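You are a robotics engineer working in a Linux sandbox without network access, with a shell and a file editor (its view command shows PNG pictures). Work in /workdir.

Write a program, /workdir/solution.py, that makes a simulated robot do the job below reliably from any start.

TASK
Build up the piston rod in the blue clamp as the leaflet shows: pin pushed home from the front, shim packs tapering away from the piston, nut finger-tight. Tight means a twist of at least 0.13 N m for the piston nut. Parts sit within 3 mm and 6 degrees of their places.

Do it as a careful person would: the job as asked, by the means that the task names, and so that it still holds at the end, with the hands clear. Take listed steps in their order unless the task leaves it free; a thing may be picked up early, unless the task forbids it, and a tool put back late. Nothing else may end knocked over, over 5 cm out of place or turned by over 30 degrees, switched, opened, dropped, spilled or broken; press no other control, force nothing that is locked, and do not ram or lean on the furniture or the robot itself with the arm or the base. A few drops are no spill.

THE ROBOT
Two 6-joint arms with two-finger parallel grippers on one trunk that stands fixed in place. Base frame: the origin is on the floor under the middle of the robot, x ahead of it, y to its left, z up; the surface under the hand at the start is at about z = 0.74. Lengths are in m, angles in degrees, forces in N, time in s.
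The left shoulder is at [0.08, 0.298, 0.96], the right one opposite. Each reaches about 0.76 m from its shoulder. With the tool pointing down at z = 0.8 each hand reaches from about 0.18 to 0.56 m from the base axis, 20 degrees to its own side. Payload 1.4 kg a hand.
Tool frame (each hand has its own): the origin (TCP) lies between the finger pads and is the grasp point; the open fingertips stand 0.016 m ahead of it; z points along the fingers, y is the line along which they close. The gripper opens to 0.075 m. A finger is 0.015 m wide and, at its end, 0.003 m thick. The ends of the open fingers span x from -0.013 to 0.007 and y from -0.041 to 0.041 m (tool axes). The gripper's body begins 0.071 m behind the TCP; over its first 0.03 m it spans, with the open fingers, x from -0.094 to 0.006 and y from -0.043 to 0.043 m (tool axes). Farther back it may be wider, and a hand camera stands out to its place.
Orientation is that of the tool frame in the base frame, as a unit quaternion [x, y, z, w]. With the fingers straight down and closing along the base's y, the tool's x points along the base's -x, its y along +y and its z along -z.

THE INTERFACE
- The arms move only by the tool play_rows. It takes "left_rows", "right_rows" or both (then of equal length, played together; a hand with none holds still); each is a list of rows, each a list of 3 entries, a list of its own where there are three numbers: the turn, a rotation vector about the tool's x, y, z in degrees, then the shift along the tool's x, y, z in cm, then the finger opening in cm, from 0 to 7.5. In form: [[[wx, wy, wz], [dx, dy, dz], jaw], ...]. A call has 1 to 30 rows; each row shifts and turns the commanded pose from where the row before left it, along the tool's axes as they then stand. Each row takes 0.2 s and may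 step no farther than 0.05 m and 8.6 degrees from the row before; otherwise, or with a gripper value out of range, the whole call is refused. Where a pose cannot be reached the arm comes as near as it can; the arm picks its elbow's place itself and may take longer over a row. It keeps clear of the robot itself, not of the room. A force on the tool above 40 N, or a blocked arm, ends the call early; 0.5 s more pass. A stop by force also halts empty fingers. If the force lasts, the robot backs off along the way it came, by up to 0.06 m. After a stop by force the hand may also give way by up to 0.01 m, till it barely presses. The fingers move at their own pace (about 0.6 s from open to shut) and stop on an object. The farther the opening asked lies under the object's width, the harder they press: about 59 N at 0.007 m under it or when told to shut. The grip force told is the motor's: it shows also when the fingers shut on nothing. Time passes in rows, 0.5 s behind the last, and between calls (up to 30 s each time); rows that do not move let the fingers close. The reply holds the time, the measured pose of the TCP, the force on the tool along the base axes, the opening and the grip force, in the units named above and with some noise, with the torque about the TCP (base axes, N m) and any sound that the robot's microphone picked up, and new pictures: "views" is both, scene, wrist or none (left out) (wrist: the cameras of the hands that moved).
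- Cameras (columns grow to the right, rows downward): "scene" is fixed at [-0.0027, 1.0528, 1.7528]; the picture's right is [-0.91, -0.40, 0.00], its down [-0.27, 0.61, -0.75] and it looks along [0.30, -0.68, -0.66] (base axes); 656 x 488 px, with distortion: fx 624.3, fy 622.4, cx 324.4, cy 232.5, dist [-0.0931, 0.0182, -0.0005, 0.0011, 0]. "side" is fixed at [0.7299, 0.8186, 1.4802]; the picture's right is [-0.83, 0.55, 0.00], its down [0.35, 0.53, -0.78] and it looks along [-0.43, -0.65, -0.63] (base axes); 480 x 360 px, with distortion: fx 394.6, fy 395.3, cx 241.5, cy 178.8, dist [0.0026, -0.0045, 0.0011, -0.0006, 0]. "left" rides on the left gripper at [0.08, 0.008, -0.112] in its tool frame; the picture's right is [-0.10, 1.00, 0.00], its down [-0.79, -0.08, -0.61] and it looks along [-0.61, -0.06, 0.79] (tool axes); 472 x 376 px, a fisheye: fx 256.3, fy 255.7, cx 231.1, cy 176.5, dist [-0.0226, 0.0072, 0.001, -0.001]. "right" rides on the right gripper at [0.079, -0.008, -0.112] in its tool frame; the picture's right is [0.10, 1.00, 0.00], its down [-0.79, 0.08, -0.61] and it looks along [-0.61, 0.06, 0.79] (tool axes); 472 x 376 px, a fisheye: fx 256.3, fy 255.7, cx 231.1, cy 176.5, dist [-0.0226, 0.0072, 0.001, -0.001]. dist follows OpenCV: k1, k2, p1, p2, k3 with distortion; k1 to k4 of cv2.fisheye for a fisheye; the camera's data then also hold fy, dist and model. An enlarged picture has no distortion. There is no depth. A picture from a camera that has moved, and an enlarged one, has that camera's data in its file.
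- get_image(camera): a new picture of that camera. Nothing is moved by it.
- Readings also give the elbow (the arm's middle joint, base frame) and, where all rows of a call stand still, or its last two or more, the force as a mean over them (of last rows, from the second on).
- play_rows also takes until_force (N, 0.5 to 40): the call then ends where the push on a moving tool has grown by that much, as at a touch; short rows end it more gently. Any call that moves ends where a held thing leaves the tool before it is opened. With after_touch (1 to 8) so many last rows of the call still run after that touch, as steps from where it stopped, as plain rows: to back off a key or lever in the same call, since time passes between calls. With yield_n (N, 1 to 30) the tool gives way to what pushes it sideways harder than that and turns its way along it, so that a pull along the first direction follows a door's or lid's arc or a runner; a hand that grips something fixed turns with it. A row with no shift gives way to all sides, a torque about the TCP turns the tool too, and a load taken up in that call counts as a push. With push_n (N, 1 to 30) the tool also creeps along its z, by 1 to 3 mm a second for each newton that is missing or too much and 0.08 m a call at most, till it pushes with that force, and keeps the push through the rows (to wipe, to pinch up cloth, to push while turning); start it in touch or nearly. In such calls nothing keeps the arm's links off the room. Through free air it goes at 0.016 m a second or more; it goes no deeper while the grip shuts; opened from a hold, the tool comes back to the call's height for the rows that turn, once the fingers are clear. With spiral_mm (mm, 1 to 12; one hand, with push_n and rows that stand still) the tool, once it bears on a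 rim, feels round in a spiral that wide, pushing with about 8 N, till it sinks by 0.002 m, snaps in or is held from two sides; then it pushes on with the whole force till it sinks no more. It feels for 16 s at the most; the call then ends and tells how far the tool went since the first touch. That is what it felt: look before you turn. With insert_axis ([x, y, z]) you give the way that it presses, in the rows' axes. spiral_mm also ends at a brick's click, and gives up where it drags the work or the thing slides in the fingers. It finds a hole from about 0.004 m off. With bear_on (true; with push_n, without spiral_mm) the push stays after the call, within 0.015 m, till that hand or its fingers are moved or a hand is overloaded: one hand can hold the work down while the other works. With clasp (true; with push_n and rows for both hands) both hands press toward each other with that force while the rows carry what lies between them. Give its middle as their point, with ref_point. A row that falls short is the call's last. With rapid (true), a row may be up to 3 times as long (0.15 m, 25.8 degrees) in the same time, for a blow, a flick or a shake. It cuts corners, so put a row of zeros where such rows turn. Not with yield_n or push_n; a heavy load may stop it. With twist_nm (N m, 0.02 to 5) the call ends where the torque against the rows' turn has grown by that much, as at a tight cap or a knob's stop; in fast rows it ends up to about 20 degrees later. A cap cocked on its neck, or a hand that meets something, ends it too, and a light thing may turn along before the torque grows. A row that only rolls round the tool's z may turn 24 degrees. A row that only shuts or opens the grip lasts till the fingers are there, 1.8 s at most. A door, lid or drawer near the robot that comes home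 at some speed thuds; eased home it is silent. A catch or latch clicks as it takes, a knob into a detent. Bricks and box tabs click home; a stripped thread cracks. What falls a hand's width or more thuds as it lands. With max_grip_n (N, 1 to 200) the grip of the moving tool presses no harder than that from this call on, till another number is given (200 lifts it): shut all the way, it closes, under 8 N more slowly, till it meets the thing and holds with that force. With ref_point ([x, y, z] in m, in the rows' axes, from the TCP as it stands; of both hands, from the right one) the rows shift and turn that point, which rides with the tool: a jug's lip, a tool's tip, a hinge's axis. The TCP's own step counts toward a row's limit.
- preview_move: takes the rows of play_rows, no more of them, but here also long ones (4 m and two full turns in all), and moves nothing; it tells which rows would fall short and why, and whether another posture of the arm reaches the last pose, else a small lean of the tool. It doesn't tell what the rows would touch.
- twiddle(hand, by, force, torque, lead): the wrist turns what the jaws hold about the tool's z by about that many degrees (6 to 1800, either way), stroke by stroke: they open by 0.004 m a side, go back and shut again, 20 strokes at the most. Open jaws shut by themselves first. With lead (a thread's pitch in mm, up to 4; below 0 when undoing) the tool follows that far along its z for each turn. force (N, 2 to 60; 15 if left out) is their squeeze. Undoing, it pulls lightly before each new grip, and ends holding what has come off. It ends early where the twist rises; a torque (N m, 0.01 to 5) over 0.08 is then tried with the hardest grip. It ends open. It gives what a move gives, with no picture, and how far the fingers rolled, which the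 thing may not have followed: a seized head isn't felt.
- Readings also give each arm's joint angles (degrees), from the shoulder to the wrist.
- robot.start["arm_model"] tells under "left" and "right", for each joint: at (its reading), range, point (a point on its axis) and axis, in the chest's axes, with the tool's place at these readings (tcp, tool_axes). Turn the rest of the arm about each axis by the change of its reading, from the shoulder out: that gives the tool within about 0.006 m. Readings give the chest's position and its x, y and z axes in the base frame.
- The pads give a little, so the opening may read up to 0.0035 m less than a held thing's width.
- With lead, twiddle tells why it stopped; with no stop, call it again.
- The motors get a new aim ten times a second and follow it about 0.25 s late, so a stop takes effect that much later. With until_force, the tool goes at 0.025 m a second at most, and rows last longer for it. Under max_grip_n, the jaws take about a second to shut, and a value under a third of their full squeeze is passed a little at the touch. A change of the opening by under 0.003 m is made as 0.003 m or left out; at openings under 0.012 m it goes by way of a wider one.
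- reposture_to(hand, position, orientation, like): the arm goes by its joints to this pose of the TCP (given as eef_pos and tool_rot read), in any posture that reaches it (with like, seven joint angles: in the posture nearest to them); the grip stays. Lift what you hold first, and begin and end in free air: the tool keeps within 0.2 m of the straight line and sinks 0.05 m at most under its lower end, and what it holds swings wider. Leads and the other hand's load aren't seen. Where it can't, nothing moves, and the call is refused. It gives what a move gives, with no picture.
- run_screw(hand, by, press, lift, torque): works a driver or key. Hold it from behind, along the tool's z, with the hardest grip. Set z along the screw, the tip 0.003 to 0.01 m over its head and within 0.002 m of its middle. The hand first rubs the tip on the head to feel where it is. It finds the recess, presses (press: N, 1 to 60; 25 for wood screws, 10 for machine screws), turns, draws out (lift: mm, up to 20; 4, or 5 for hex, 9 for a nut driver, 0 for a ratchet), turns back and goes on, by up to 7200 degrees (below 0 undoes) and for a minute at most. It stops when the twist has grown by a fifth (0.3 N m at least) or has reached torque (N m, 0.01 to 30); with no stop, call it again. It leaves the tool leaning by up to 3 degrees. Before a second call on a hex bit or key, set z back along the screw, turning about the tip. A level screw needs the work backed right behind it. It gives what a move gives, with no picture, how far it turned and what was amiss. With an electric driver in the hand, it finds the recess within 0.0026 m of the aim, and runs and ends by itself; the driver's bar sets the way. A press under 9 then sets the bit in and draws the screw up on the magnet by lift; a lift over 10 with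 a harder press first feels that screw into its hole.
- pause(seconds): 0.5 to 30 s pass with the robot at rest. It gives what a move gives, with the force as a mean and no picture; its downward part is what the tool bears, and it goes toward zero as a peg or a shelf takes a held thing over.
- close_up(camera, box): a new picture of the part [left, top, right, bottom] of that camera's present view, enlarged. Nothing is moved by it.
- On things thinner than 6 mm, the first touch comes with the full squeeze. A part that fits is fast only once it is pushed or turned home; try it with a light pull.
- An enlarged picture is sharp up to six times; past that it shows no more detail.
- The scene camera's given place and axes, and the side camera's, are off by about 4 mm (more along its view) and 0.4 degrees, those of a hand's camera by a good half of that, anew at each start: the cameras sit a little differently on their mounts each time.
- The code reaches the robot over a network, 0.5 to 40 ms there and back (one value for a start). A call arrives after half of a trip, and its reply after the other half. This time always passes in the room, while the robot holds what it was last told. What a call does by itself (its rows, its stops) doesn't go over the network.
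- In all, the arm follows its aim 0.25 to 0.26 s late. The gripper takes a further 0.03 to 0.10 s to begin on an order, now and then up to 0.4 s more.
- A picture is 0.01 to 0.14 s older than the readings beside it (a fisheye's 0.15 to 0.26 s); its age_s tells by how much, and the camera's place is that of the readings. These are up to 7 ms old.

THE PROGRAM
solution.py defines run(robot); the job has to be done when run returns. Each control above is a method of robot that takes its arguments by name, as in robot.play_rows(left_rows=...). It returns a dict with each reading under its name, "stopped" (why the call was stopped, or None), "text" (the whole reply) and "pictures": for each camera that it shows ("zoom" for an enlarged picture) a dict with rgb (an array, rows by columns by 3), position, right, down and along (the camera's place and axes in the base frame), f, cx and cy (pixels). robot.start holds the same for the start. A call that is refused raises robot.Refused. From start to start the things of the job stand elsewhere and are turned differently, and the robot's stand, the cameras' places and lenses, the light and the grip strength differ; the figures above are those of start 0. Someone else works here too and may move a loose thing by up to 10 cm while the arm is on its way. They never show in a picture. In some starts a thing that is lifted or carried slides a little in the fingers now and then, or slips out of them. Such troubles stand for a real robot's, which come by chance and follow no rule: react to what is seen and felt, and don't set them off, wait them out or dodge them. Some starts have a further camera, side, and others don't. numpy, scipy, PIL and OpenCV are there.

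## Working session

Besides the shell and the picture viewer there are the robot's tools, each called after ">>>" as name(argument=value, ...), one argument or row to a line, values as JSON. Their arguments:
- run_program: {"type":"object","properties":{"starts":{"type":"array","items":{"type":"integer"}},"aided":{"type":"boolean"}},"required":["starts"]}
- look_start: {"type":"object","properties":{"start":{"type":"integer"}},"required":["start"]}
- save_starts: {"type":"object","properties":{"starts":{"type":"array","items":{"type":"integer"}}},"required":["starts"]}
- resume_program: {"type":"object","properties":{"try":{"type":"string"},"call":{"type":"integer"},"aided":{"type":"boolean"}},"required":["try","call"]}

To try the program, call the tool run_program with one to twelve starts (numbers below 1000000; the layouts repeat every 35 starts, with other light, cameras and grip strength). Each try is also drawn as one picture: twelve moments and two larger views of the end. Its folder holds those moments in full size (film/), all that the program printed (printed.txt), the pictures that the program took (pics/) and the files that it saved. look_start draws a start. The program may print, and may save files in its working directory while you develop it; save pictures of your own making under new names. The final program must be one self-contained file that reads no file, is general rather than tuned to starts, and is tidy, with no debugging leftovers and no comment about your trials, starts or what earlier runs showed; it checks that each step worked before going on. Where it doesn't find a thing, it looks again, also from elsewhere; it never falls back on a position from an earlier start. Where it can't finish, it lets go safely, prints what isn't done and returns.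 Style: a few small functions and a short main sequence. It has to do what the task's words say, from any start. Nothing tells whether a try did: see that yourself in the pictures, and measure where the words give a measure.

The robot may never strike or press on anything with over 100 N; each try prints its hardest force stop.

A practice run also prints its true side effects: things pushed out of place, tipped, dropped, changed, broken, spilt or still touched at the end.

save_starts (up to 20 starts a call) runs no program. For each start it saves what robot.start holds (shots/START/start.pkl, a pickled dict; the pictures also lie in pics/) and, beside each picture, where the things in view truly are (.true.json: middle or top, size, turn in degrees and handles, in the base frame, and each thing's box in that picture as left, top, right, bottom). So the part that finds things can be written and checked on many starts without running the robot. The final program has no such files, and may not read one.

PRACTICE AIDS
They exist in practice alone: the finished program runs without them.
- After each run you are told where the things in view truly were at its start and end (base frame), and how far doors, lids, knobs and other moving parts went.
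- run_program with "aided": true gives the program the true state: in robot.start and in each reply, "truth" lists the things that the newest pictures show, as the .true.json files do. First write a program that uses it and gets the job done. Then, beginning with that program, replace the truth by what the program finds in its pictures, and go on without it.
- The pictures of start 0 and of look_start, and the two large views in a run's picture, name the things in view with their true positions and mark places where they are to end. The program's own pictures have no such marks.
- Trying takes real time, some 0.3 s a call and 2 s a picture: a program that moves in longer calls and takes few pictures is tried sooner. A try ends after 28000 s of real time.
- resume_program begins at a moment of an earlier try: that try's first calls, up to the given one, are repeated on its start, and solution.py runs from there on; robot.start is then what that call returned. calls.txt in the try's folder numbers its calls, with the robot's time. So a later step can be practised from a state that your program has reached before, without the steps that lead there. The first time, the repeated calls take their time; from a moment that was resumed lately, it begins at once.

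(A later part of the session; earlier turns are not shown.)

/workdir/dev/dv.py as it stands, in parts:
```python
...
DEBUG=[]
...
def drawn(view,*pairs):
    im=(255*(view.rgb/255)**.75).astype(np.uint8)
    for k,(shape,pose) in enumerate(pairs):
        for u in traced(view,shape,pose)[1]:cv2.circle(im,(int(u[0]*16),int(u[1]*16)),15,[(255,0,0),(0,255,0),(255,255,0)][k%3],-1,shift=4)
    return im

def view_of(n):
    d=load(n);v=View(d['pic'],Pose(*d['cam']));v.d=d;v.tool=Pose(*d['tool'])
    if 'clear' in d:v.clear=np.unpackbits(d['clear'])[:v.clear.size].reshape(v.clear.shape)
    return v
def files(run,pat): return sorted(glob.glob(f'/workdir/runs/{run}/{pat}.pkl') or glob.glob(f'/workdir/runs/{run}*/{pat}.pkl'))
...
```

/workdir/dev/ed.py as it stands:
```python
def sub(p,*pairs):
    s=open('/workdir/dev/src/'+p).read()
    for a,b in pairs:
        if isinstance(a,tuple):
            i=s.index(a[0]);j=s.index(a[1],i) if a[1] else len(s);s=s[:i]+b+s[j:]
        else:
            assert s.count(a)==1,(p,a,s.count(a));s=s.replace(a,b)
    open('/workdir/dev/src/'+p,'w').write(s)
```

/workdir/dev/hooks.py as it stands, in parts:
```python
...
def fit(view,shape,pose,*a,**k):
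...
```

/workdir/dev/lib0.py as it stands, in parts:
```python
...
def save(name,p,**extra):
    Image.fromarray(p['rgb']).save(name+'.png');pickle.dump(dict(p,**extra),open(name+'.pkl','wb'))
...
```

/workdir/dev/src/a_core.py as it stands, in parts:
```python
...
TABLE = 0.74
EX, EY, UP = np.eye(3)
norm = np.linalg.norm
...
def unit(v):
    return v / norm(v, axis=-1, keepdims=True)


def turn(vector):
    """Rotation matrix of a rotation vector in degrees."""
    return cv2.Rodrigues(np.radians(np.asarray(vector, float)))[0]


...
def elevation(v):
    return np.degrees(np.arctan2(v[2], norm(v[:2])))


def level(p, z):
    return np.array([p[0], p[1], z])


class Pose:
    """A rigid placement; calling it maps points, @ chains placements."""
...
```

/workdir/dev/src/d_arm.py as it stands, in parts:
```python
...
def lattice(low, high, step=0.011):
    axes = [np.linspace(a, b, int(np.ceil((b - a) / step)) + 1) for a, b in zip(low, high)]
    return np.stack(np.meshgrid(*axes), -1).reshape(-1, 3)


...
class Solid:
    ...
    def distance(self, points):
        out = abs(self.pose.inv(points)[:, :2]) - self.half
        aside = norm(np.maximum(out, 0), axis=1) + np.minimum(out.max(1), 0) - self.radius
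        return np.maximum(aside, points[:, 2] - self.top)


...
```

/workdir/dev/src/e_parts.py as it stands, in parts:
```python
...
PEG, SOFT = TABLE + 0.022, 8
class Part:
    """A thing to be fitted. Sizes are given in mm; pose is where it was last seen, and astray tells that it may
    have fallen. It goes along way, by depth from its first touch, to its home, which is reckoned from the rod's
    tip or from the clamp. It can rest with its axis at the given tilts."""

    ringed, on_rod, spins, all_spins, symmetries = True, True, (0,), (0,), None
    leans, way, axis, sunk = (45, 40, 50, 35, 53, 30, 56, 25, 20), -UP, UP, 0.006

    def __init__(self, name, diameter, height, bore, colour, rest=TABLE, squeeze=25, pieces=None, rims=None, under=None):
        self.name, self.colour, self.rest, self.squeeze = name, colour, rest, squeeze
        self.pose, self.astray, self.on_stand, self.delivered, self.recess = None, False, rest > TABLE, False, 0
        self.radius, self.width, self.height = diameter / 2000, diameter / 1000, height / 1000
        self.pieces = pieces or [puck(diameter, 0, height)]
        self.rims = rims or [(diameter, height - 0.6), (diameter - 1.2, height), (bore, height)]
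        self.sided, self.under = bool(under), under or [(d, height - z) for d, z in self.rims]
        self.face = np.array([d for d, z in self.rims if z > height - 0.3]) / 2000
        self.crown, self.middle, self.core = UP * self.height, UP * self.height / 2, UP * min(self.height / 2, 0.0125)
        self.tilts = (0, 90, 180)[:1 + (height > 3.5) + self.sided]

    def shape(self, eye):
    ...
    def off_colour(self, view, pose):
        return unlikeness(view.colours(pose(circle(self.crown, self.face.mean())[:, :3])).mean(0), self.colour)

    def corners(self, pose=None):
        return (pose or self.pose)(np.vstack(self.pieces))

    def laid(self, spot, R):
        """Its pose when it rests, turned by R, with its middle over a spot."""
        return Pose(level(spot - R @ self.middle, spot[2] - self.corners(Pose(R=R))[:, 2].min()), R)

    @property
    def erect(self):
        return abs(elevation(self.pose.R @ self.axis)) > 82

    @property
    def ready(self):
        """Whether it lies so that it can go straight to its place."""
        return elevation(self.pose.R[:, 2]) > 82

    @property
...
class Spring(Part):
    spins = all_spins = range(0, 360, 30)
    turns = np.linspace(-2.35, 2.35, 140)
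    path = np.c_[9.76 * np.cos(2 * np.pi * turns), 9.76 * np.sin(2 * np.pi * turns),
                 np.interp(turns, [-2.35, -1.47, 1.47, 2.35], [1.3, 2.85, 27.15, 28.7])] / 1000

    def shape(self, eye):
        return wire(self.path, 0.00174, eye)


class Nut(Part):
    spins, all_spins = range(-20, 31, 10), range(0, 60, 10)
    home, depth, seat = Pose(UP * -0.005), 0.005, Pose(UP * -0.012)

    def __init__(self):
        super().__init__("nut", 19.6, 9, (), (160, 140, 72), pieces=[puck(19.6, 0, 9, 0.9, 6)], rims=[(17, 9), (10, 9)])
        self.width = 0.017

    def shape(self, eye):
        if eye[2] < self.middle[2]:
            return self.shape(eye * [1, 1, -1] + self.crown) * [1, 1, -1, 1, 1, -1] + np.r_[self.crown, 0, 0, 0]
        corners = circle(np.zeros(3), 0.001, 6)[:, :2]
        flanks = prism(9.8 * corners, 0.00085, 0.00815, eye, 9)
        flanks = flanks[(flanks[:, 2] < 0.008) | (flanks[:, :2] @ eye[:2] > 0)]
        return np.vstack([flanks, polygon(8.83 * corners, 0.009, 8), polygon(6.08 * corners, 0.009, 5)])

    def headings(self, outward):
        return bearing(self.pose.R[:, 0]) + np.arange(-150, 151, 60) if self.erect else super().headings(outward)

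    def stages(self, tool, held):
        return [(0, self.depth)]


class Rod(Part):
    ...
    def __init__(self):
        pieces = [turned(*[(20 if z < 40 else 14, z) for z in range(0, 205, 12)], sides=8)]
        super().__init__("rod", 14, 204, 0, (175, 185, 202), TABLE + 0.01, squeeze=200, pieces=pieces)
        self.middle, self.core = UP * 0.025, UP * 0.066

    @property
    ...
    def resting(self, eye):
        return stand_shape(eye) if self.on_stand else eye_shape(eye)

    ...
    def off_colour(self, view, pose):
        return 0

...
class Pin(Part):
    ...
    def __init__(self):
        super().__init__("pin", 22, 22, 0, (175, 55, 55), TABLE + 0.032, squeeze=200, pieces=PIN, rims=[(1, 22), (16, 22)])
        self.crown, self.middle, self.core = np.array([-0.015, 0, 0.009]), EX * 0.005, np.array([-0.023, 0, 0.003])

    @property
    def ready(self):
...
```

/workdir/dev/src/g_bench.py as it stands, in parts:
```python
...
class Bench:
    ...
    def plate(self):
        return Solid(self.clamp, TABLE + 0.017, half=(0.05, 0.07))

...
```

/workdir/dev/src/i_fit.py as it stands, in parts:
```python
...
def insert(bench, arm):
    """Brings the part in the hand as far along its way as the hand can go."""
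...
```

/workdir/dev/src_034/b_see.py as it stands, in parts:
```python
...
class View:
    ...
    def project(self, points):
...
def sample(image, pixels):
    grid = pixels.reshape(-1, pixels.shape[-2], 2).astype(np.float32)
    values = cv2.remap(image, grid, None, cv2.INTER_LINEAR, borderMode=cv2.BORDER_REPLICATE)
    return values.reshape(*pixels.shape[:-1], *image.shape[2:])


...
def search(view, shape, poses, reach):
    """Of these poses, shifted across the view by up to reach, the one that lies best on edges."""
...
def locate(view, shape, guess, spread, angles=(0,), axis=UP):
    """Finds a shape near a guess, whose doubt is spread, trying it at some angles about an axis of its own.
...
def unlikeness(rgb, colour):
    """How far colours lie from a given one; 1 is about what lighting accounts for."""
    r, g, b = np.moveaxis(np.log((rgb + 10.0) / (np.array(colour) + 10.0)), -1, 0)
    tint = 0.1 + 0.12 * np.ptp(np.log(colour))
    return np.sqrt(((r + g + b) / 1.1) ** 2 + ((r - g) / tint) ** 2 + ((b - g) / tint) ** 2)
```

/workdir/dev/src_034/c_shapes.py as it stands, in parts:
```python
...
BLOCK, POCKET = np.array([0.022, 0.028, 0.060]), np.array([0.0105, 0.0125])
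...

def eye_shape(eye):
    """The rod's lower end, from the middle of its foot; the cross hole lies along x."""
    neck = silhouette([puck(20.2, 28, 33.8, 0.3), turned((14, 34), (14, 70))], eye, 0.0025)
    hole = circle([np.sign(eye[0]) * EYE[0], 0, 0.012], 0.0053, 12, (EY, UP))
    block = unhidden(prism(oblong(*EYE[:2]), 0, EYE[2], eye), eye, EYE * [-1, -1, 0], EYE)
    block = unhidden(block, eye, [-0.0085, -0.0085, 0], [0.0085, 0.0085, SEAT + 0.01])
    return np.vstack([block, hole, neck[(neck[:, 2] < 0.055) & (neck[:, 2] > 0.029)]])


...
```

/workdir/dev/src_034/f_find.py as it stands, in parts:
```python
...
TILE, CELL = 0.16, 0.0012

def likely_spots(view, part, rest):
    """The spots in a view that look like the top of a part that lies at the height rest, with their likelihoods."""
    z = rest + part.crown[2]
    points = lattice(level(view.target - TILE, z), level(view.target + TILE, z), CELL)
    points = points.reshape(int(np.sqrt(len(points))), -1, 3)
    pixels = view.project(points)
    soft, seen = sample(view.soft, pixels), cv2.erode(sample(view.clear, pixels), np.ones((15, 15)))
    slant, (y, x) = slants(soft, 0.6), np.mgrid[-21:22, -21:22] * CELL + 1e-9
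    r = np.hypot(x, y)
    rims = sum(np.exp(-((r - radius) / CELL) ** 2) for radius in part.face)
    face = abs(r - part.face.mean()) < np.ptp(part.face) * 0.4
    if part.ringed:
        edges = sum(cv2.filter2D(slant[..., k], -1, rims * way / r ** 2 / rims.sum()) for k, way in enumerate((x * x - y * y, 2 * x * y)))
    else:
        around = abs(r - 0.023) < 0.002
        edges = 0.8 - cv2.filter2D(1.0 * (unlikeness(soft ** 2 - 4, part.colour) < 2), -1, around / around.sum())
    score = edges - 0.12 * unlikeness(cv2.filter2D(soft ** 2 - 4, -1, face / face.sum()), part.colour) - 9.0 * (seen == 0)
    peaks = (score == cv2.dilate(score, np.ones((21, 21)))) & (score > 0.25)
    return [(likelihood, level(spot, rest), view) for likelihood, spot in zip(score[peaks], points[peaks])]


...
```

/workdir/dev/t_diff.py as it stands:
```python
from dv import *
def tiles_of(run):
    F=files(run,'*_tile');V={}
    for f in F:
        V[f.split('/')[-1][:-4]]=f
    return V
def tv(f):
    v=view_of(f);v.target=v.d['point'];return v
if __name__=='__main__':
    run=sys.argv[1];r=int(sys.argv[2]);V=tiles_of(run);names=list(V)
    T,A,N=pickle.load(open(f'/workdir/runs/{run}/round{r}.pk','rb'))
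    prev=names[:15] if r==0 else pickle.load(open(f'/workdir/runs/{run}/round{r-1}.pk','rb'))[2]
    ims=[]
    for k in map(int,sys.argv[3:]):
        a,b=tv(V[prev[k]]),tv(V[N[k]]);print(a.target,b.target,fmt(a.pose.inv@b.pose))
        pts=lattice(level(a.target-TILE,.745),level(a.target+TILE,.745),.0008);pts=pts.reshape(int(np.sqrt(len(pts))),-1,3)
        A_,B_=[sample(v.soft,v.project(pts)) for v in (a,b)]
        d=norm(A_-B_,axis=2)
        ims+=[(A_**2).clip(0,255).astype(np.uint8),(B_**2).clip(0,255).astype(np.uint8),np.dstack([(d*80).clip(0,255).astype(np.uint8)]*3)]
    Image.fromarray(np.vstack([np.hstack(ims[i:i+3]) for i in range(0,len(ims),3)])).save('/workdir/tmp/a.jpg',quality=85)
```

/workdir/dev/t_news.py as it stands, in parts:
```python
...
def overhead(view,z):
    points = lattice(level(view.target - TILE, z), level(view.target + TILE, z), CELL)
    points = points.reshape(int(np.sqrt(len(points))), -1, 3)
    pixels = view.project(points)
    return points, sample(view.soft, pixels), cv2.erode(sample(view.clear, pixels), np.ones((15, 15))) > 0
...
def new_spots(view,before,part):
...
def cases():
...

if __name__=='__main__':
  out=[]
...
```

View /workdir/tmp/a.jpg

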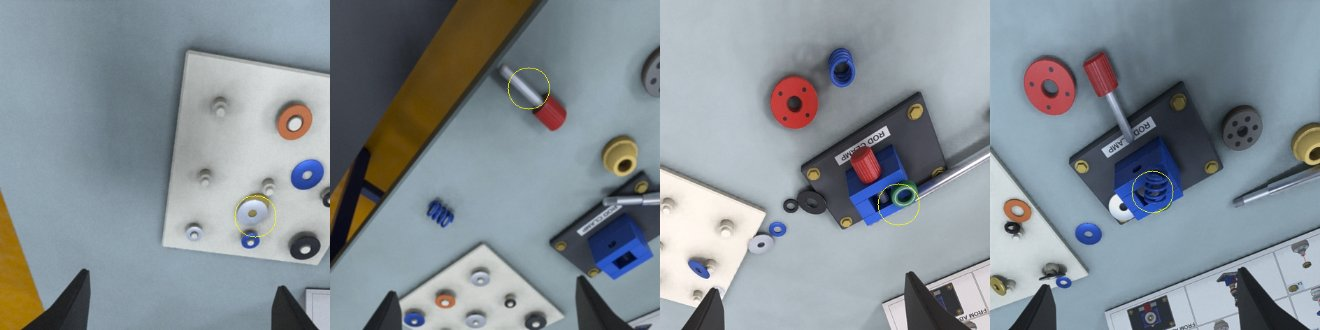

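```bash
cd /workdir/dev
cat > t_rec.py <<'E'
from t_news import *
def recognise(view, part, ray):
    """The resting pose near a line of sight that best explains a view, and its score."""
    found = []
    for tilt in part.tilts:
        turns = [turn(UP * heading) @ turn(EY * tilt) for heading in range(0, 360 if tilt % 180 else 1, 20)]
        offsets = [part.laid(np.zeros(3), R) for R in turns]
        poses = [Pose(ray(floor + laid(part.core)[2]) - laid.R @ part.core, laid.R) for laid in offsets for floor in (TABLE + 0.003, PEG - 0.004, TABLE + BLOCK[2])]
        pose = search(view, part.shape, poses, 0.014)
        pose = fit(view, part.shape, pose, [10] * 3 + [0.008] * 3, 9)[0]
        pose, share = locate(view, part.shape, pose, [5] * 3 + [0.002] * 3, part.all_spins if part.ringed else (0,))
        found.append((share - 0.1 * part.off_colour(view, pose), pose, share, tilt))
    return sorted(found, key=lambda row: -row[0])
if __name__=='__main__':
  ims=[];n=0
  for run,r,b,old,new,part,t in cases():
    if not t or t['centre'][2]<.7 or part.name in('rod','pin'):continue
    F=files(run,'*_'+part.name.replace(' ','')+'_near')
    if not F:continue
    n+=1
    if n%2!=int(sys.argv[1]):continue
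    v=view_of(F[0]);c=np.array(t['centre'])
    S=[s for o,nw in zip(old,new) for s in new_spots(nw,o,part) if norm((s[1]-c)[:2])<.045]
    if not S:continue
    s=max(S,key=lambda s:s[0]);eye=s[2].pose.p
    ray=lambda z:eye+(s[1]-eye)*(z-eye[2])/(s[1][2]-eye[2])
    part.tilts=(0,25,55,90)+((125,155,180) if part.sided else ())
    t0=time.time();R=recognise(v,part,ray);sc,P,sh,tl=R[0]
    tilt=90-elevation(P.R[:,2]);tt=t['tilt'] if part.sided else min(t['tilt'],180-t['tilt'])
    if not part.sided:tilt=min(tilt,180-tilt)
    print(n,run[9:],part.name,'sc %.2f sh %.2f tilt %.0f/%d'%(sc,sh,tilt,tt),((P(part.middle)-c)*1e3).round(),'%.1fs'%(time.time()-t0),'BAD' if abs(tilt-tt)>6 or sc<.55 else '')
    im=drawn(v,(part.shape,P));cv2.putText(im,str(n),(5,40),0,1.3,(255,255,0),3);Image.fromarray(im).save('/workdir/tmp/rec%02d.jpg'%n)
E
python3 t_rec.py 0 > /workdir/tmp/o0 & python3 t_rec.py 1 > /workdir/tmp/o1; wait; sort -n /workdir/tmp/o0 /workdir/tmp/o1
```

```text
1 13 medium silver shims sc 0.93 sh 0.97 tilt 5/0 [-3. -6. -1.] 0.9s 
2 13 large blue shims sc 0.62 sh 0.93 tilt 1/0 [-3. -5. -1.] 1.0s 
3 13 stop plate sc 0.35 sh 0.61 tilt 12/0 [-4. -9. -6.] 0.9s BAD
4 13 seal head sc 0.84 sh 0.87 tilt 3/0 [-2. -0. -3.] 2.7s 
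5 13 spring sc 0.31 sh 0.43 tilt 4/90 [ -4. -10.   8.] 2.1s BAD
6 13 seal keeper sc 0.80 sh 0.88 tilt 13/13 [-2. -2. -1.] 0.9s 
7 13 small blue shims sc 0.81 sh 0.99 tilt 89/90 [-3.  1. -2.] 0.8s 
8 13 bump washer sc 0.82 sh 0.89 tilt 0/0 [-1. -3. -2.] 1.1s 
9 17 end cover sc 0.77 sh 1.00 tilt 1/0 [ 4. -0.  2.] 2.2s 
10 17 spring sc 0.70 sh 0.80 tilt 89/90 [ 5. -1. -7.] 2.3s 
11 2 spring collar sc 0.65 sh 0.69 tilt 19/0 [-15.  12.  -4.] 0.9s BAD
12 2 small blue shims sc 0.77 sh 0.91 tilt 90/90 [-1.  6.  0.] 0.8s 
13 2 medium silver shims sc 0.86 sh 0.95 tilt 10/0 [-8.  4. -2.] 0.9s BAD
14 2 spring sc 0.76 sh 0.84 tilt 1/0 [-14.   8.  -9.] 2.2s 
15 2 end cover sc 0.76 sh 0.98 tilt 11/0 [-10.   7.  -0.] 2.0s BAD
16 2 large silver shims sc 0.95 sh 0.99 tilt 19/20 [-4.  8. -4.] 1.1s 
17 2 bump washer sc 0.88 sh 0.93 tilt 23/23 [-6.  8. -2.] 1.3s 
18 2 rod seal sc 0.73 sh 0.86 tilt 0/0 [-8.  8. -1.] 1.0s 
19 2 large blue shims sc 0.25 sh 0.49 tilt 88/19 [-36.  25.  26.] 1.0s BAD
20 2 seal head sc 0.72 sh 0.81 tilt 90/90 [-7. 12. -1.] 3.1s 
21 2 seal keeper sc 0.66 sh 0.69 tilt 24/23 [-7.  5. -3.] 1.0s 
22 20 rod seal sc 0.68 sh 0.92 tilt 4/0 [-1. -6. -2.] 1.0s 
23 20 spring sc 0.67 sh 0.86 tilt 1/0 [  5.   5. -13.] 2.6s 
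24 20 stop plate sc 0.81 sh 0.94 tilt 2/0 [-3. -5. -6.] 1.0s 
25 20 small blue shims sc 0.77 sh 0.93 tilt 14/0 [ 1. -4. -2.] 0.7s BAD
26 20 seal head sc 0.58 sh 0.83 tilt 152/150 [-2.  2. -6.] 2.7s 
27 20 bump rubber sc 0.79 sh 0.97 tilt 109/108 [-6.  2. -3.] 2.6s 
28 20 large blue shims sc 0.58 sh 0.99 tilt 4/0 [-0. -4. -1.] 0.9s 
29 20 end cover sc 0.61 sh 0.84 tilt 153/153 [-2.  1. -2.] 2.2s 
30 20 seal keeper sc 0.66 sh 0.85 tilt 1/0 [ 2.  2. -3.] 1.0s 
31 20 large silver shims sc 0.90 sh 1.00 tilt 2/0 [ 1. -4. -1.] 0.9s 
32 26 bump rubber sc 0.71 sh 0.80 tilt 1/0 [-5.  8. -2.] 2.1s 
33 26 piston sc 0.82 sh 0.88 tilt 17/0 [-7. 10. -9.] 1.2s BAD
34 26 large blue shims sc 0.87 sh 0.97 tilt 0/0 [-5.  1. -2.] 1.1s 
35 26 medium silver shims sc 0.91 sh 1.00 tilt 1/0 [-1.  6.  0.] 0.9s 
36 26 small blue shims sc 0.59 sh 0.75 tilt 1/0 [-4.  1. -4.] 0.8s 
37 26 end cover sc 0.69 sh 0.99 tilt 7/0 [-3.  4.  2.] 2.1s BAD
38 26 seal keeper sc 0.76 sh 1.00 tilt 5/0 [-6.  0. -0.] 0.9s 
39 26 rod seal sc 0.19 sh 0.61 tilt 61/0 [-31.  27.  48.] 1.0s BAD
40 26 spring sc 0.86 sh 0.88 tilt 89/90 [-4.  5. -6.] 2.4s 
41 26 large silver shims sc 0.54 sh 0.60 tilt 84/10 [-31. -41.  73.] 0.9s BAD
42 26 stop plate sc 0.82 sh 0.89 tilt 36/36 [-6.  0. -2.] 1.0s 
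43 28 piston sc 0.91 sh 0.98 tilt 3/0 [0. 0. 0.] 1.3s 
44 28 seal keeper sc 0.95 sh 1.00 tilt 1/0 [-2. -5. -1.] 1.0s 
45 28 bump washer sc 0.34 sh 0.53 tilt 85/27 [ -11.  -29. -106.] 0.6s BAD
46 28 medium silver shims sc 0.81 sh 0.93 tilt 0/0 [ 2. -2. -0.] 0.9s 
47 28 large silver shims sc 0.78 sh 0.86 tilt 47/0 [-1. -5. -2.] 1.0s BAD
48 31 small blue shims sc 0.74 sh 0.84 tilt 47/0 [ 5. -0. -0.] 0.7s BAD
49 31 seal keeper sc 0.88 sh 1.00 tilt 6/0 [0. 0. 1.] 1.0s 
50 31 end cover sc 0.76 sh 0.86 tilt 6/5 [ 2. -1. -3.] 2.0s 
51 31 bump washer sc 0.74 sh 0.91 tilt 1/0 [ 4. -1. -2.] 1.2s 
52 31 large blue shims sc 0.83 sh 0.92 tilt 10/10 [ 2. -2. -1.] 0.9s 
53 31 medium silver shims sc 0.80 sh 0.93 tilt 9/0 [-0. -1. -1.] 0.9s BAD
54 31 large silver shims sc 0.93 sh 1.00 tilt 6/6 [ 1. -1. -1.] 0.9s 
55 31 stop plate sc 0.50 sh 0.80 tilt 22/0 [-45.   1.  29.] 0.9s BAD
56 31 spring sc 0.72 sh 0.89 tilt 89/90 [  3.   1. -10.] 2.6s 
57 6 bump rubber sc 0.31 sh 0.46 tilt 88/108 [-11.   1.   3.] 2.4s BAD
58 6 bump washer sc 0.97 sh 1.00 tilt 1/0 [-4. -4. -2.] 1.1s 
59 6 large silver shims sc 0.88 sh 0.96 tilt 9/0 [-7. -5. -3.] 0.9s BAD
60 6 spring sc 0.87 sh 0.87 tilt 89/90 [ -5.  -1. -12.] 2.4s 
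61 6 stop plate sc 0.81 sh 0.83 tilt 17/15 [ 0. -5. -7.] 0.9s 
```

```bash
cd /workdir/tmp; python3 - <<'E'
from PIL import Image
N=[5,11,57,39,55,33,21,26]
im=Image.new('RGB',(1280,640))
for k,n in enumerate(N):im.paste(Image.open('rec%02d.jpg'%n).resize((320,320)),(k%4*320,k//4*320))
im.save('a.jpg',quality=85)
E
```

```text
(no output)
```

View /workdir/tmp/a.jpg

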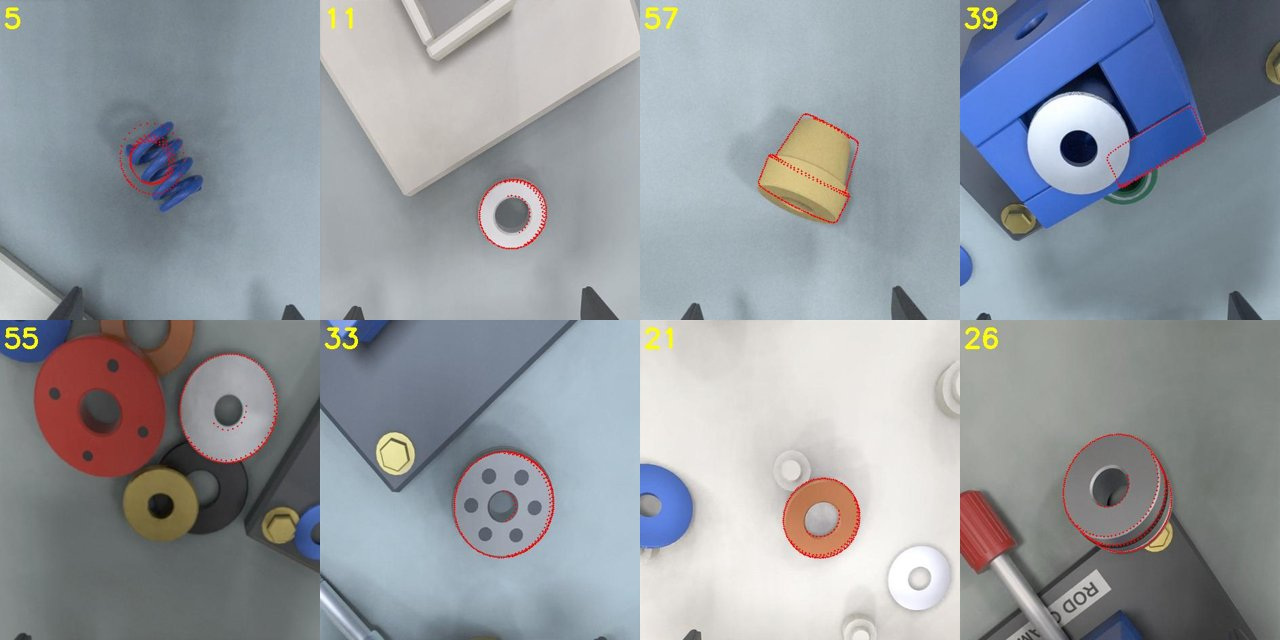

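```bash
cd /workdir/dev; cp -r src src_036; cat > /tmp/e.py <<'E'
import sys;sys.path.insert(0,'/workdir/dev')
from ed import sub
sub('f_find.py',
(('def likely_spots','    slant, (y, x)'),'''def overhead(view, z):
    """A view laid flat on a level plane: the points, their colours and whether they are seen."""
    points = lattice(level(view.target - TILE, z), level(view.target + TILE, z), CELL)
    points = points.reshape(int(np.sqrt(len(points))), -1, 3)
    pixels = view.project(points)
    return points, sample(view.soft, pixels), cv2.erode(sample(view.clear, pixels), np.ones((15, 15))) > 0


def peaks(score, least):
    return (score == cv2.dilate(score, np.ones((21, 21)))) & (score > least)


def likely_spots(view, part):
    """The spots in a view that look like the top of a part that lies as it was laid out, with their likelihoods."""
    points, soft, seen = overhead(view, part.rest + part.crown[2])
'''),
(('    score = edges - 0.12',None),'''    score = edges - 0.12 * unlikeness(cv2.filter2D(soft ** 2 - 4, -1, face / face.sum()), part.colour) - 9.0 * ~seen
    best = peaks(score, 0.25)
    return [(likelihood, level(spot, part.rest), view) for likelihood, spot in zip(score[best], points[best])]


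def sightings_of(views, part, plate):
    """Tries a part's outline at the likeliest spots beside the clamp's plate. Gives rows of score, part and pose."""
    tried, doubt = [], 0.002 + 0.5 * norm(part.crown[:2])
    for likelihood, spot, view in sorted((spot for view in views for spot in likely_spots(view, part)), key=lambda row: -row[0]):
        if (len(tried) < 9 and sum(norm(spot - other) < 0.03 for other in tried) < 2
                and plate.distance(level(spot, TABLE)[None]) > 0.005):
            tried.append(spot)
            pose, share = locate(view, part.resting, Pose(spot), [0.7, 0.7, 8, doubt, doubt, 0.003], part.all_spins)
            stayed = bool(part.pose) and norm(pose.p - part.pose.p) < 0.012
            yield share + 0.5 * likelihood - 0.1 * part.off_colour(view, pose) + 0.1 * stayed, part, pose


def find_parts(views, parts, plate):
    """The poses of those parts that the views show lying as they were laid out."""
    sightings = sorted((row for part in parts for row in sightings_of(views, part, plate)), key=lambda row: -row[0])
    pegged, places, best = [pose.p for _, part, pose in sightings if part.rest == PEG][:12], [], {}
    for score, part, pose in sightings:
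        if part.rest == PEG and len(pegged) > 6:
            score -= 0.3 * (norm(pose.p - np.median(pegged, 0)) > 0.2)
        place = next((k for k, p in enumerate(places) if norm((pose.p - p)[:2]) < 0.025), len(places))
        places += [pose.p] * (place == len(places))
        best.setdefault((parts.index(part), place), (score, Pose(level(pose.p, part.rest), pose.R)))
        #~ DEBUG.append((part.name,score,pose))
    gains = np.zeros((len(parts), len(places)))
    for cell, (score, _) in best.items():
        gains[cell] = max(score - 0.75, 0)
    return {parts[i]: best[i, k][1] for i, k in zip(*linear_sum_assignment(-gains)) if gains[i, k] > 0}


def odd_spots(view, earlier, part):
    """The spots where something of a part's colour stands out, above all if an earlier view does not show it.
    Gives rows of weight, spot and the place that it was seen from."""
    (points, now, seen), (_, then, _) = overhead(view, TABLE + 0.01), overhead(earlier, TABLE + 0.01)
    then, play = then * np.median((now / then)[seen], 0), np.ones((7, 7))
    plain = cv2.medianBlur((now * 15).astype(np.uint8), 51) / 15
    odd, new = (np.clip(norm(now - usual, axis=2) - 0.3, 0, 1)
                for usual in (plain, np.clip(now, cv2.erode(then, play), cv2.dilate(then, play))))
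    alike = np.exp(-(unlikeness(now ** 2 - 4, part.colour) / 3) ** 2)
    score = cv2.GaussianBlur(odd * (0.1 + new) * alike * seen, (0, 0), max(part.radius, 0.012) / CELL / 1.5)
    best = peaks(score, 0.02)
    return [(weight, spot, view.pose.p) for weight, spot in zip(score[best], points[best])]


def recognise(views, part, spot, eye):
    """How a part rests, in any way, near the line from eye through spot. Gives a score and the pose."""
    def placed(R, floor):
        height = part.laid(UP * floor, R)(part.core)[2]
        return Pose(spot + (eye - spot) * (height - spot[2]) / (eye[2] - spot[2]) - R @ part.core, R)

    found = [(0, None)]
    for tilt, spin, half in itertools.product(part.tilts, part.rolls, (0, 180)):
        headings, sway = (range(half, half + 180, 15), 10) if tilt % 180 else ([half], 1)
        tries = [placed(turn(UP * heading) @ turn(EY * tilt) @ turn(part.axis * spin), floor)
                 for heading in headings for floor in (TABLE + 0.003, PEG - 0.004, TABLE + BLOCK[2])]
        pose = fit(views[0], part.shape, search(views[0], part.shape, tries, 0.015), [sway, sway, 10] + [0.008] * 3, 9)[0]
        pose, share = locate(views[0], part.shape, pose, [sway / 2, sway / 2, 5] + [0.002] * 3, part.all_spins * part.ringed or (0,))
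        shares = [share] + [locate(view, part.shape, pose, [1] * 3 + [0.004] * 3)[1] for view in views[1:] if share > 0.4]
        found.append((np.mean(shares) - 0.07 * part.off_colour(views[0], pose) + 0.04 * (sway == 1), part.righted(pose)))
        #~ DEBUG.append((tilt,spin,half,np.round(shares,2),found[-1]))
    return max(found, key=lambda row: row[0])
'''))
sub('e_parts.py',
("ringed, on_rod, spins, all_spins, symmetries = True, True, (0,), (0,), None","ringed, on_rod, spins, all_spins, rolls, symmetries = True, True, (0,), (0,), (0,), None"),
("        self.tilts = (0, 90, 180)[:1 + (height > 3.5) + self.sided]\n","        self.tilts = (0, 20, 45, 70, 90) + (110, 135, 160, 180) * self.sided\n"),
("    @property\n    def erect","""    def righted(self, pose):
        \"\"\"The same placement, told the right way up if both sides are alike.\"\"\"
        return pose @ Pose(self.crown, turn(EX * 180)) if self.ringed and not self.sided and pose.R[2, 2] < 0 else pose

    @property
    def erect"""),
("    spins = all_spins = range(0, 360, 30)\n","    spins = all_spins = tuple(range(0, 360, 30))\n    rolls = (0, 90)\n"),
("spins, all_spins = range(-20, 31, 10), range(0, 60, 10)","spins, all_spins = range(-20, 31, 10), (0, 10, 20, 30, 40, 50)"),
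("        self.middle, self.core = UP * 0.025, UP * 0.066\n","        self.middle, self.core, self.tilts, self.rolls = UP * 0.025, UP * 0.066, (78, 90, 102), (0, 45, 90, 135)\n"),
("        self.crown, self.middle, self.core = np.array([-0.015, 0, 0.009]), EX * 0.005, np.array([-0.023, 0, 0.003])\n","        self.crown, self.middle, self.core = np.array([-0.015, 0, 0.009]), EX * 0.005, np.array([-0.023, 0, 0.003])\n        self.tilts = (5, 25, -20, -90)\n"),
)
E
python3 /tmp/e.py; cat > t_rec.py <<'E'
from t_news import *
from dv import odd_spots,overhead,recognise
if __name__=='__main__':
  ims=[];n=0;out={}
  for run,r,b,old,new,part,t in cases():
    if not t or t['centre'][2]<.7:continue
    F=files(run,'*_'+part.name.replace(' ','')+'_near')
    if not F:continue
    n+=1
    if (n%2!=int(sys.argv[1]) if len(sys.argv)<3 else str(n) not in sys.argv[2:]):continue
    v=view_of(F[0]);c=np.array(t['centre'])
    S=[(s,nw) for o,nw in zip(old,new) for s in odd_spots(nw,o,part) if norm((s[1]-c)[:2])<(.12 if part.name=='rod' else .045)]
    if not S:continue
    S=sorted(S,key=lambda s:-s[0][0]+(0 if part.name in('rod','pin') else 8*norm((s[0][1]-c)[:2])))
    s=S[0][0];los=unit(c-v.pose.p);tile=min([x for x in S if norm(x[0][1]-s[1])<.02],key=lambda x:unit(c-x[1].pose.p)@los)[1]
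    t0=time.time();DEBUG.clear();sc,P=recognise([v,tile],part,s[1],s[2])
    tilt=90-elevation(P.R[:,2]);tt=t['tilt'] if part.sided or not part.ringed else min(t['tilt'],180-t['tilt'])
    if abs(tilt-tt)>6 or sc<.6:print(n,run[9:],part.name,'sc %.2f tilt %.0f/%d'%(sc,tilt,tt),((P(part.middle)-c)*1e3).round(),'los %.0f'%np.degrees(np.arccos(unit(c-tile.pose.p)@los)),'%.1fs'%(time.time()-t0))
    im=drawn(v,(part.shape,P));cv2.putText(im,str(n),(5,40),0,1.3,(255,255,0),3);Image.fromarray(im).save('/workdir/tmp/rec%02d.jpg'%n)
    pickle.dump((run,r,part.name,sc,P.p,P.R),open('/workdir/tmp/rec%02d.pk'%n,'wb'))
E
cat > /workdir/tmp/m.py <<'E'
import sys
from PIL import Image
N=sys.argv[1:]
im=Image.new('RGB',(320*min(4,len(N)),320*((len(N)+3)//4)))
for k,n in enumerate(N):im.paste(Image.open('/workdir/tmp/rec%02d.jpg'%int(n)).resize((320,320)),(k%4*320,k//4*320))
im.save('/workdir/tmp/a.jpg',quality=85)
E
export OMP_NUM_THREADS=1; time (python3 t_rec.py 0 > /workdir/tmp/o0 & python3 t_rec.py 1 > /workdir/tmp/o1; wait); sort -n /workdir/tmp/o0 /workdir/tmp/o1
```

```text
1 13 rod sc 0.36 tilt 96/91 [63. 15. 93.] los 36 4.3s
4 13 stop plate sc 0.46 tilt 0/0 [-4. -9. -5.] los 32 2.2s
8 13 small blue shims sc 0.70 tilt 83/90 [-2.  1.  0.] los 48 1.6s
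11 17 rod sc 0.63 tilt 75/87 [-52. -80.  -2.] los 51 4.2s
23 2 large blue shims sc 0.38 tilt 86/19 [-30.  29.  15.] los 7 1.7s
37 26 rod sc 0.40 tilt 79/102 [-30. 110.  53.] los 18 4.7s
45 26 rod seal sc 0.15 tilt 66/0 [-3.  4. 10.] los 6 2.2sTraceback (most recent call last):
  File "/workdir/dev/t_rec.py", line 16, in <module>
    t0=time.time();DEBUG.clear();sc,P=recognise([v,tile],part,s[1],s[2])
                                      ~~~~~~~~~^^^^^^^^^^^^^^^^^^^^^^^^^
  File "<string>", line 1094, in recognise
TypeError: unsupported operand type(s) for *: 'range' and 'bool'
Traceback (most recent call last):
  File "/workdir/dev/t_rec.py", line 17, in <module>
    tilt=90-elevation(P.R[:,2]);tt=t['tilt'] if part.sided or not part.ringed else min(t['tilt'],180-t['tilt'])
                      ^^^
AttributeError: 'NoneType' object has no attribute 'R'

real	1m40.317s
user	1m59.764s
sys	0m2.817s
```

```bash
cd /workdir/dev; cat > /tmp/e.py <<'E'
import sys;sys.path.insert(0,'/workdir/dev')
from ed import sub
sub('f_find.py',
("part.all_spins * part.ringed or (0,))","part.all_spins if part.ringed else (0,))"),
("(part.core)[2]\n        return Pose(spot + (eye - spot) * (height - spot[2]) / (eye[2] - spot[2]) - R @ part.core, R)","(part.bulk)[2]\n        return Pose(spot + (eye - spot) * (height - spot[2]) / (eye[2] - spot[2]) - R @ part.bulk, R)"),
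("fit(views[0], part.shape, search(views[0], part.shape, tries","fit(views[0], part.resting, search(views[0], part.resting, tries"),
("locate(views[0], part.shape,","locate(views[0], part.resting,"),("locate(view, part.shape, pose, [1]","locate(view, part.resting, pose, [1]"),
("found = [(0, None)]","found = []"))
sub('e_parts.py',
("spins = all_spins = tuple(range(0, 360, 30))","spins = all_spins = range(0, 360, 30)"),("(0, 10, 20, 30, 40, 50)","range(0, 60, 10)"),
("        self.crown, self.middle, self.core = UP * self.height, UP * self.height / 2, UP * min(self.height / 2, 0.0125)\n",
 "        self.crown, self.core = UP * self.height, UP * min(self.height / 2, 0.0125)\n        self.middle = self.bulk = self.crown / 2\n"),
("        self.middle, self.core, self.tilts, self.rolls = UP * 0.025, UP * 0.066, (78, 90, 102), (0, 45, 90, 135)\n","        self.middle, self.bulk, self.core = UP * 0.025, UP * 0.02, UP * 0.066\n        self.tilts, self.rolls = (84, 98), (0, 45, 90, 135)\n"),
("        self.tilts = (5, 25, -20, -90)\n","        self.bulk, self.tilts = EX * -0.015, (5, 25, -20, -90)\n"),
("if self.on_stand else eye_shape(eye)","if self.on_stand else eye_shape(eye, 0.13)"))
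sub('c_shapes.py',("def eye_shape(eye):","def eye_shape(eye, length=0.055):"),("(14, 70))], eye, 0.0025)","(14, 158))], eye, 0.0025)"),("(neck[:, 2] < 0.055)","(neck[:, 2] < length)"))
E
python3 /tmp/e.py; sed -i 's/    t0=time.time();DEBUG/    part.on_stand=False;t0=time.time();DEBUG/' t_rec.py
export OMP_NUM_THREADS=1; time (python3 t_rec.py 0 > /workdir/tmp/o0 & python3 t_rec.py 1 > /workdir/tmp/o1; wait); sort -n /workdir/tmp/o0 /workdir/tmp/o1
```

```text
1 13 rod sc 0.72 tilt 109/91 [73. 15. -3.] los 36 4.6s
4 13 stop plate sc 0.46 tilt 0/0 [-4. -9. -5.] los 32 2.6s
8 13 small blue shims sc 0.70 tilt 83/90 [-2.  1.  0.] los 48 1.8s
10 17 pin sc 0.59 tilt 6/35 [ 9.  2. -6.] los 31 2.5s
11 17 rod sc 0.55 tilt 86/87 [-44. -28.  16.] los 51 3.9s
14 2 rod sc 0.45 tilt 80/89 [-28.  56. -13.] los 12 4.9s
23 2 large blue shims sc 0.38 tilt 86/19 [-30.  29.  15.] los 7 2.0s
36 26 pin sc 0.50 tilt 6/6 [-12.   6.  -1.] los 39 2.3s
37 26 rod sc 0.54 tilt 77/102 [-20. 103.  25.] los 18 4.4s
45 26 rod seal sc 0.15 tilt 66/0 [-3.  4. 10.] los 6 1.8s
51 28 bump washer sc -0.13 tilt 1/27 [ -28.   -2. -174.] los 64 0.7s
54 31 pin sc 0.60 tilt 1/153 [ 6.  3. -2.] los 37 2.6s
real	2m31.823s
user	4m49.812s
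sys	0m1.330s
```

```bash
python3 /workdir/tmp/m.py 1 11 14 37 10 36 54 23
```

```text
(no output)
```

View /workdir/tmp/a.jpg

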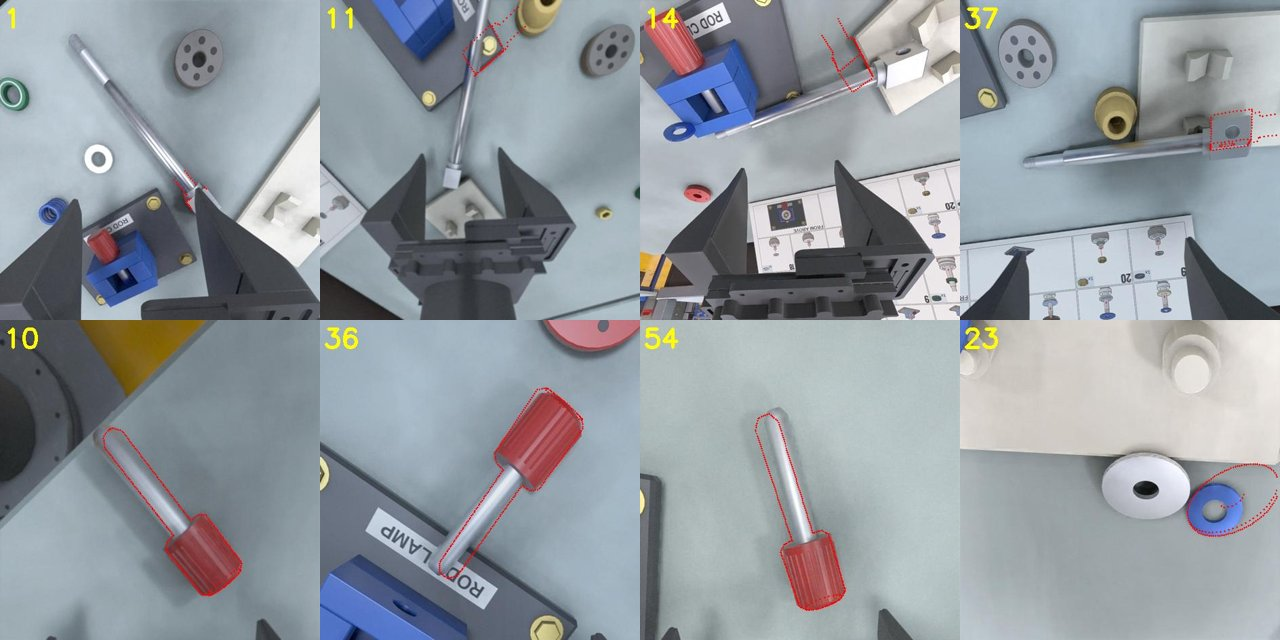

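```bash
cd /workdir/runs; for f in 029_*/log.txt 03[0-6]_*/log.txt; do awk -v f=${f%/*} '/^==/{p=$0; n++} /left the tool/ && !/injected/ {print f, "|", n, p, "|", substr($0,1,30)} END{}' $f; done | cut -c1-140; for f in 029_*/log.txt 03[0-6]_*/log.txt; do echo -n "${f%/*}:$(grep -c ' grip #' $f) "; done
```

```text
029_start10 | 3 == nut 0 #255 t=265 real=418 cpu=52 |   !#452 play_rows {'rapid': Tr
029_start3 | 2 == pin 0 #169 t=192 real=329 cpu=48 |   !#183 play_rows {} STOP stop
029_start8 | 3 == nut 0 #311 t=313 real=475 cpu=54 |   !#481 play_rows {'rapid': Tr
029_start9 | 5 == nut 0 #457 t=501 real=705 cpu=125 |   !#574 play_rows {'rapid': Tr
029_start9 | 5 == nut 0 #457 t=501 real=705 cpu=125 |   !#590 play_rows {'rapid': Tr
035_start11 | 15 == piston 0 #831 t=860 real=1653 cpu=108 |   !#849 play_rows {} STOP stop
035_start12 | 5 == end cover 0 #318 t=346 real=645 cpu=63 |   !#335 play_rows {} STOP stop
035_start19 | 10 == spring collar 0 #602 t=639 real=1146 cpu=79 |   !#620 play_rows {} STOP stop
035_start19 | 19 == medium silver shims 0 #1121 t=1240 real=2053 cpu=197 |   !#1143 play_rows {} STOP sto
035_start23 | 22 == nut 0 #1164 t=1211 real=2228 cpu=174 |   !#1181 play_rows {} STOP sto
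036_start2 | 9 == drop large silver shims #366 t=403 real=638 cpu=66 |   !#536 play_rows {} STOP stop
036_start28 | 13 == drop small blue shims #870 t=1019 real=1420 cpu=164 |   !#910 play_rows {} STOP stop
036_start6 | 10 == drop stop plate #472 t=581 real=891 cpu=130 |   !#625 play_rows {} STOP stop
029_start10:3 029_start21:3 029_start3:2 029_start4:2 029_start6:4 029_start7:3 029_start8:3 029_start9:5 030_start0:0 031_start0:0 032_start10:2 032_start15:2 032_start20:5 032_start22:2 032_start4:2 032_start6:2 032_start7:2 032_start9:5 033_start0:0 034_start0:0 035_start11:20 035_start12:19 035_start13:18 035_start15:18 035_start17:11 035_start18:18 035_start19:19 035_start20:19 035_start23:18 035_start24:19 036_start13:22 036_start17:16 036_start2:22 036_start20:30 036_start26:22 036_start28:33 036_start31:23 036_start6:21 
```

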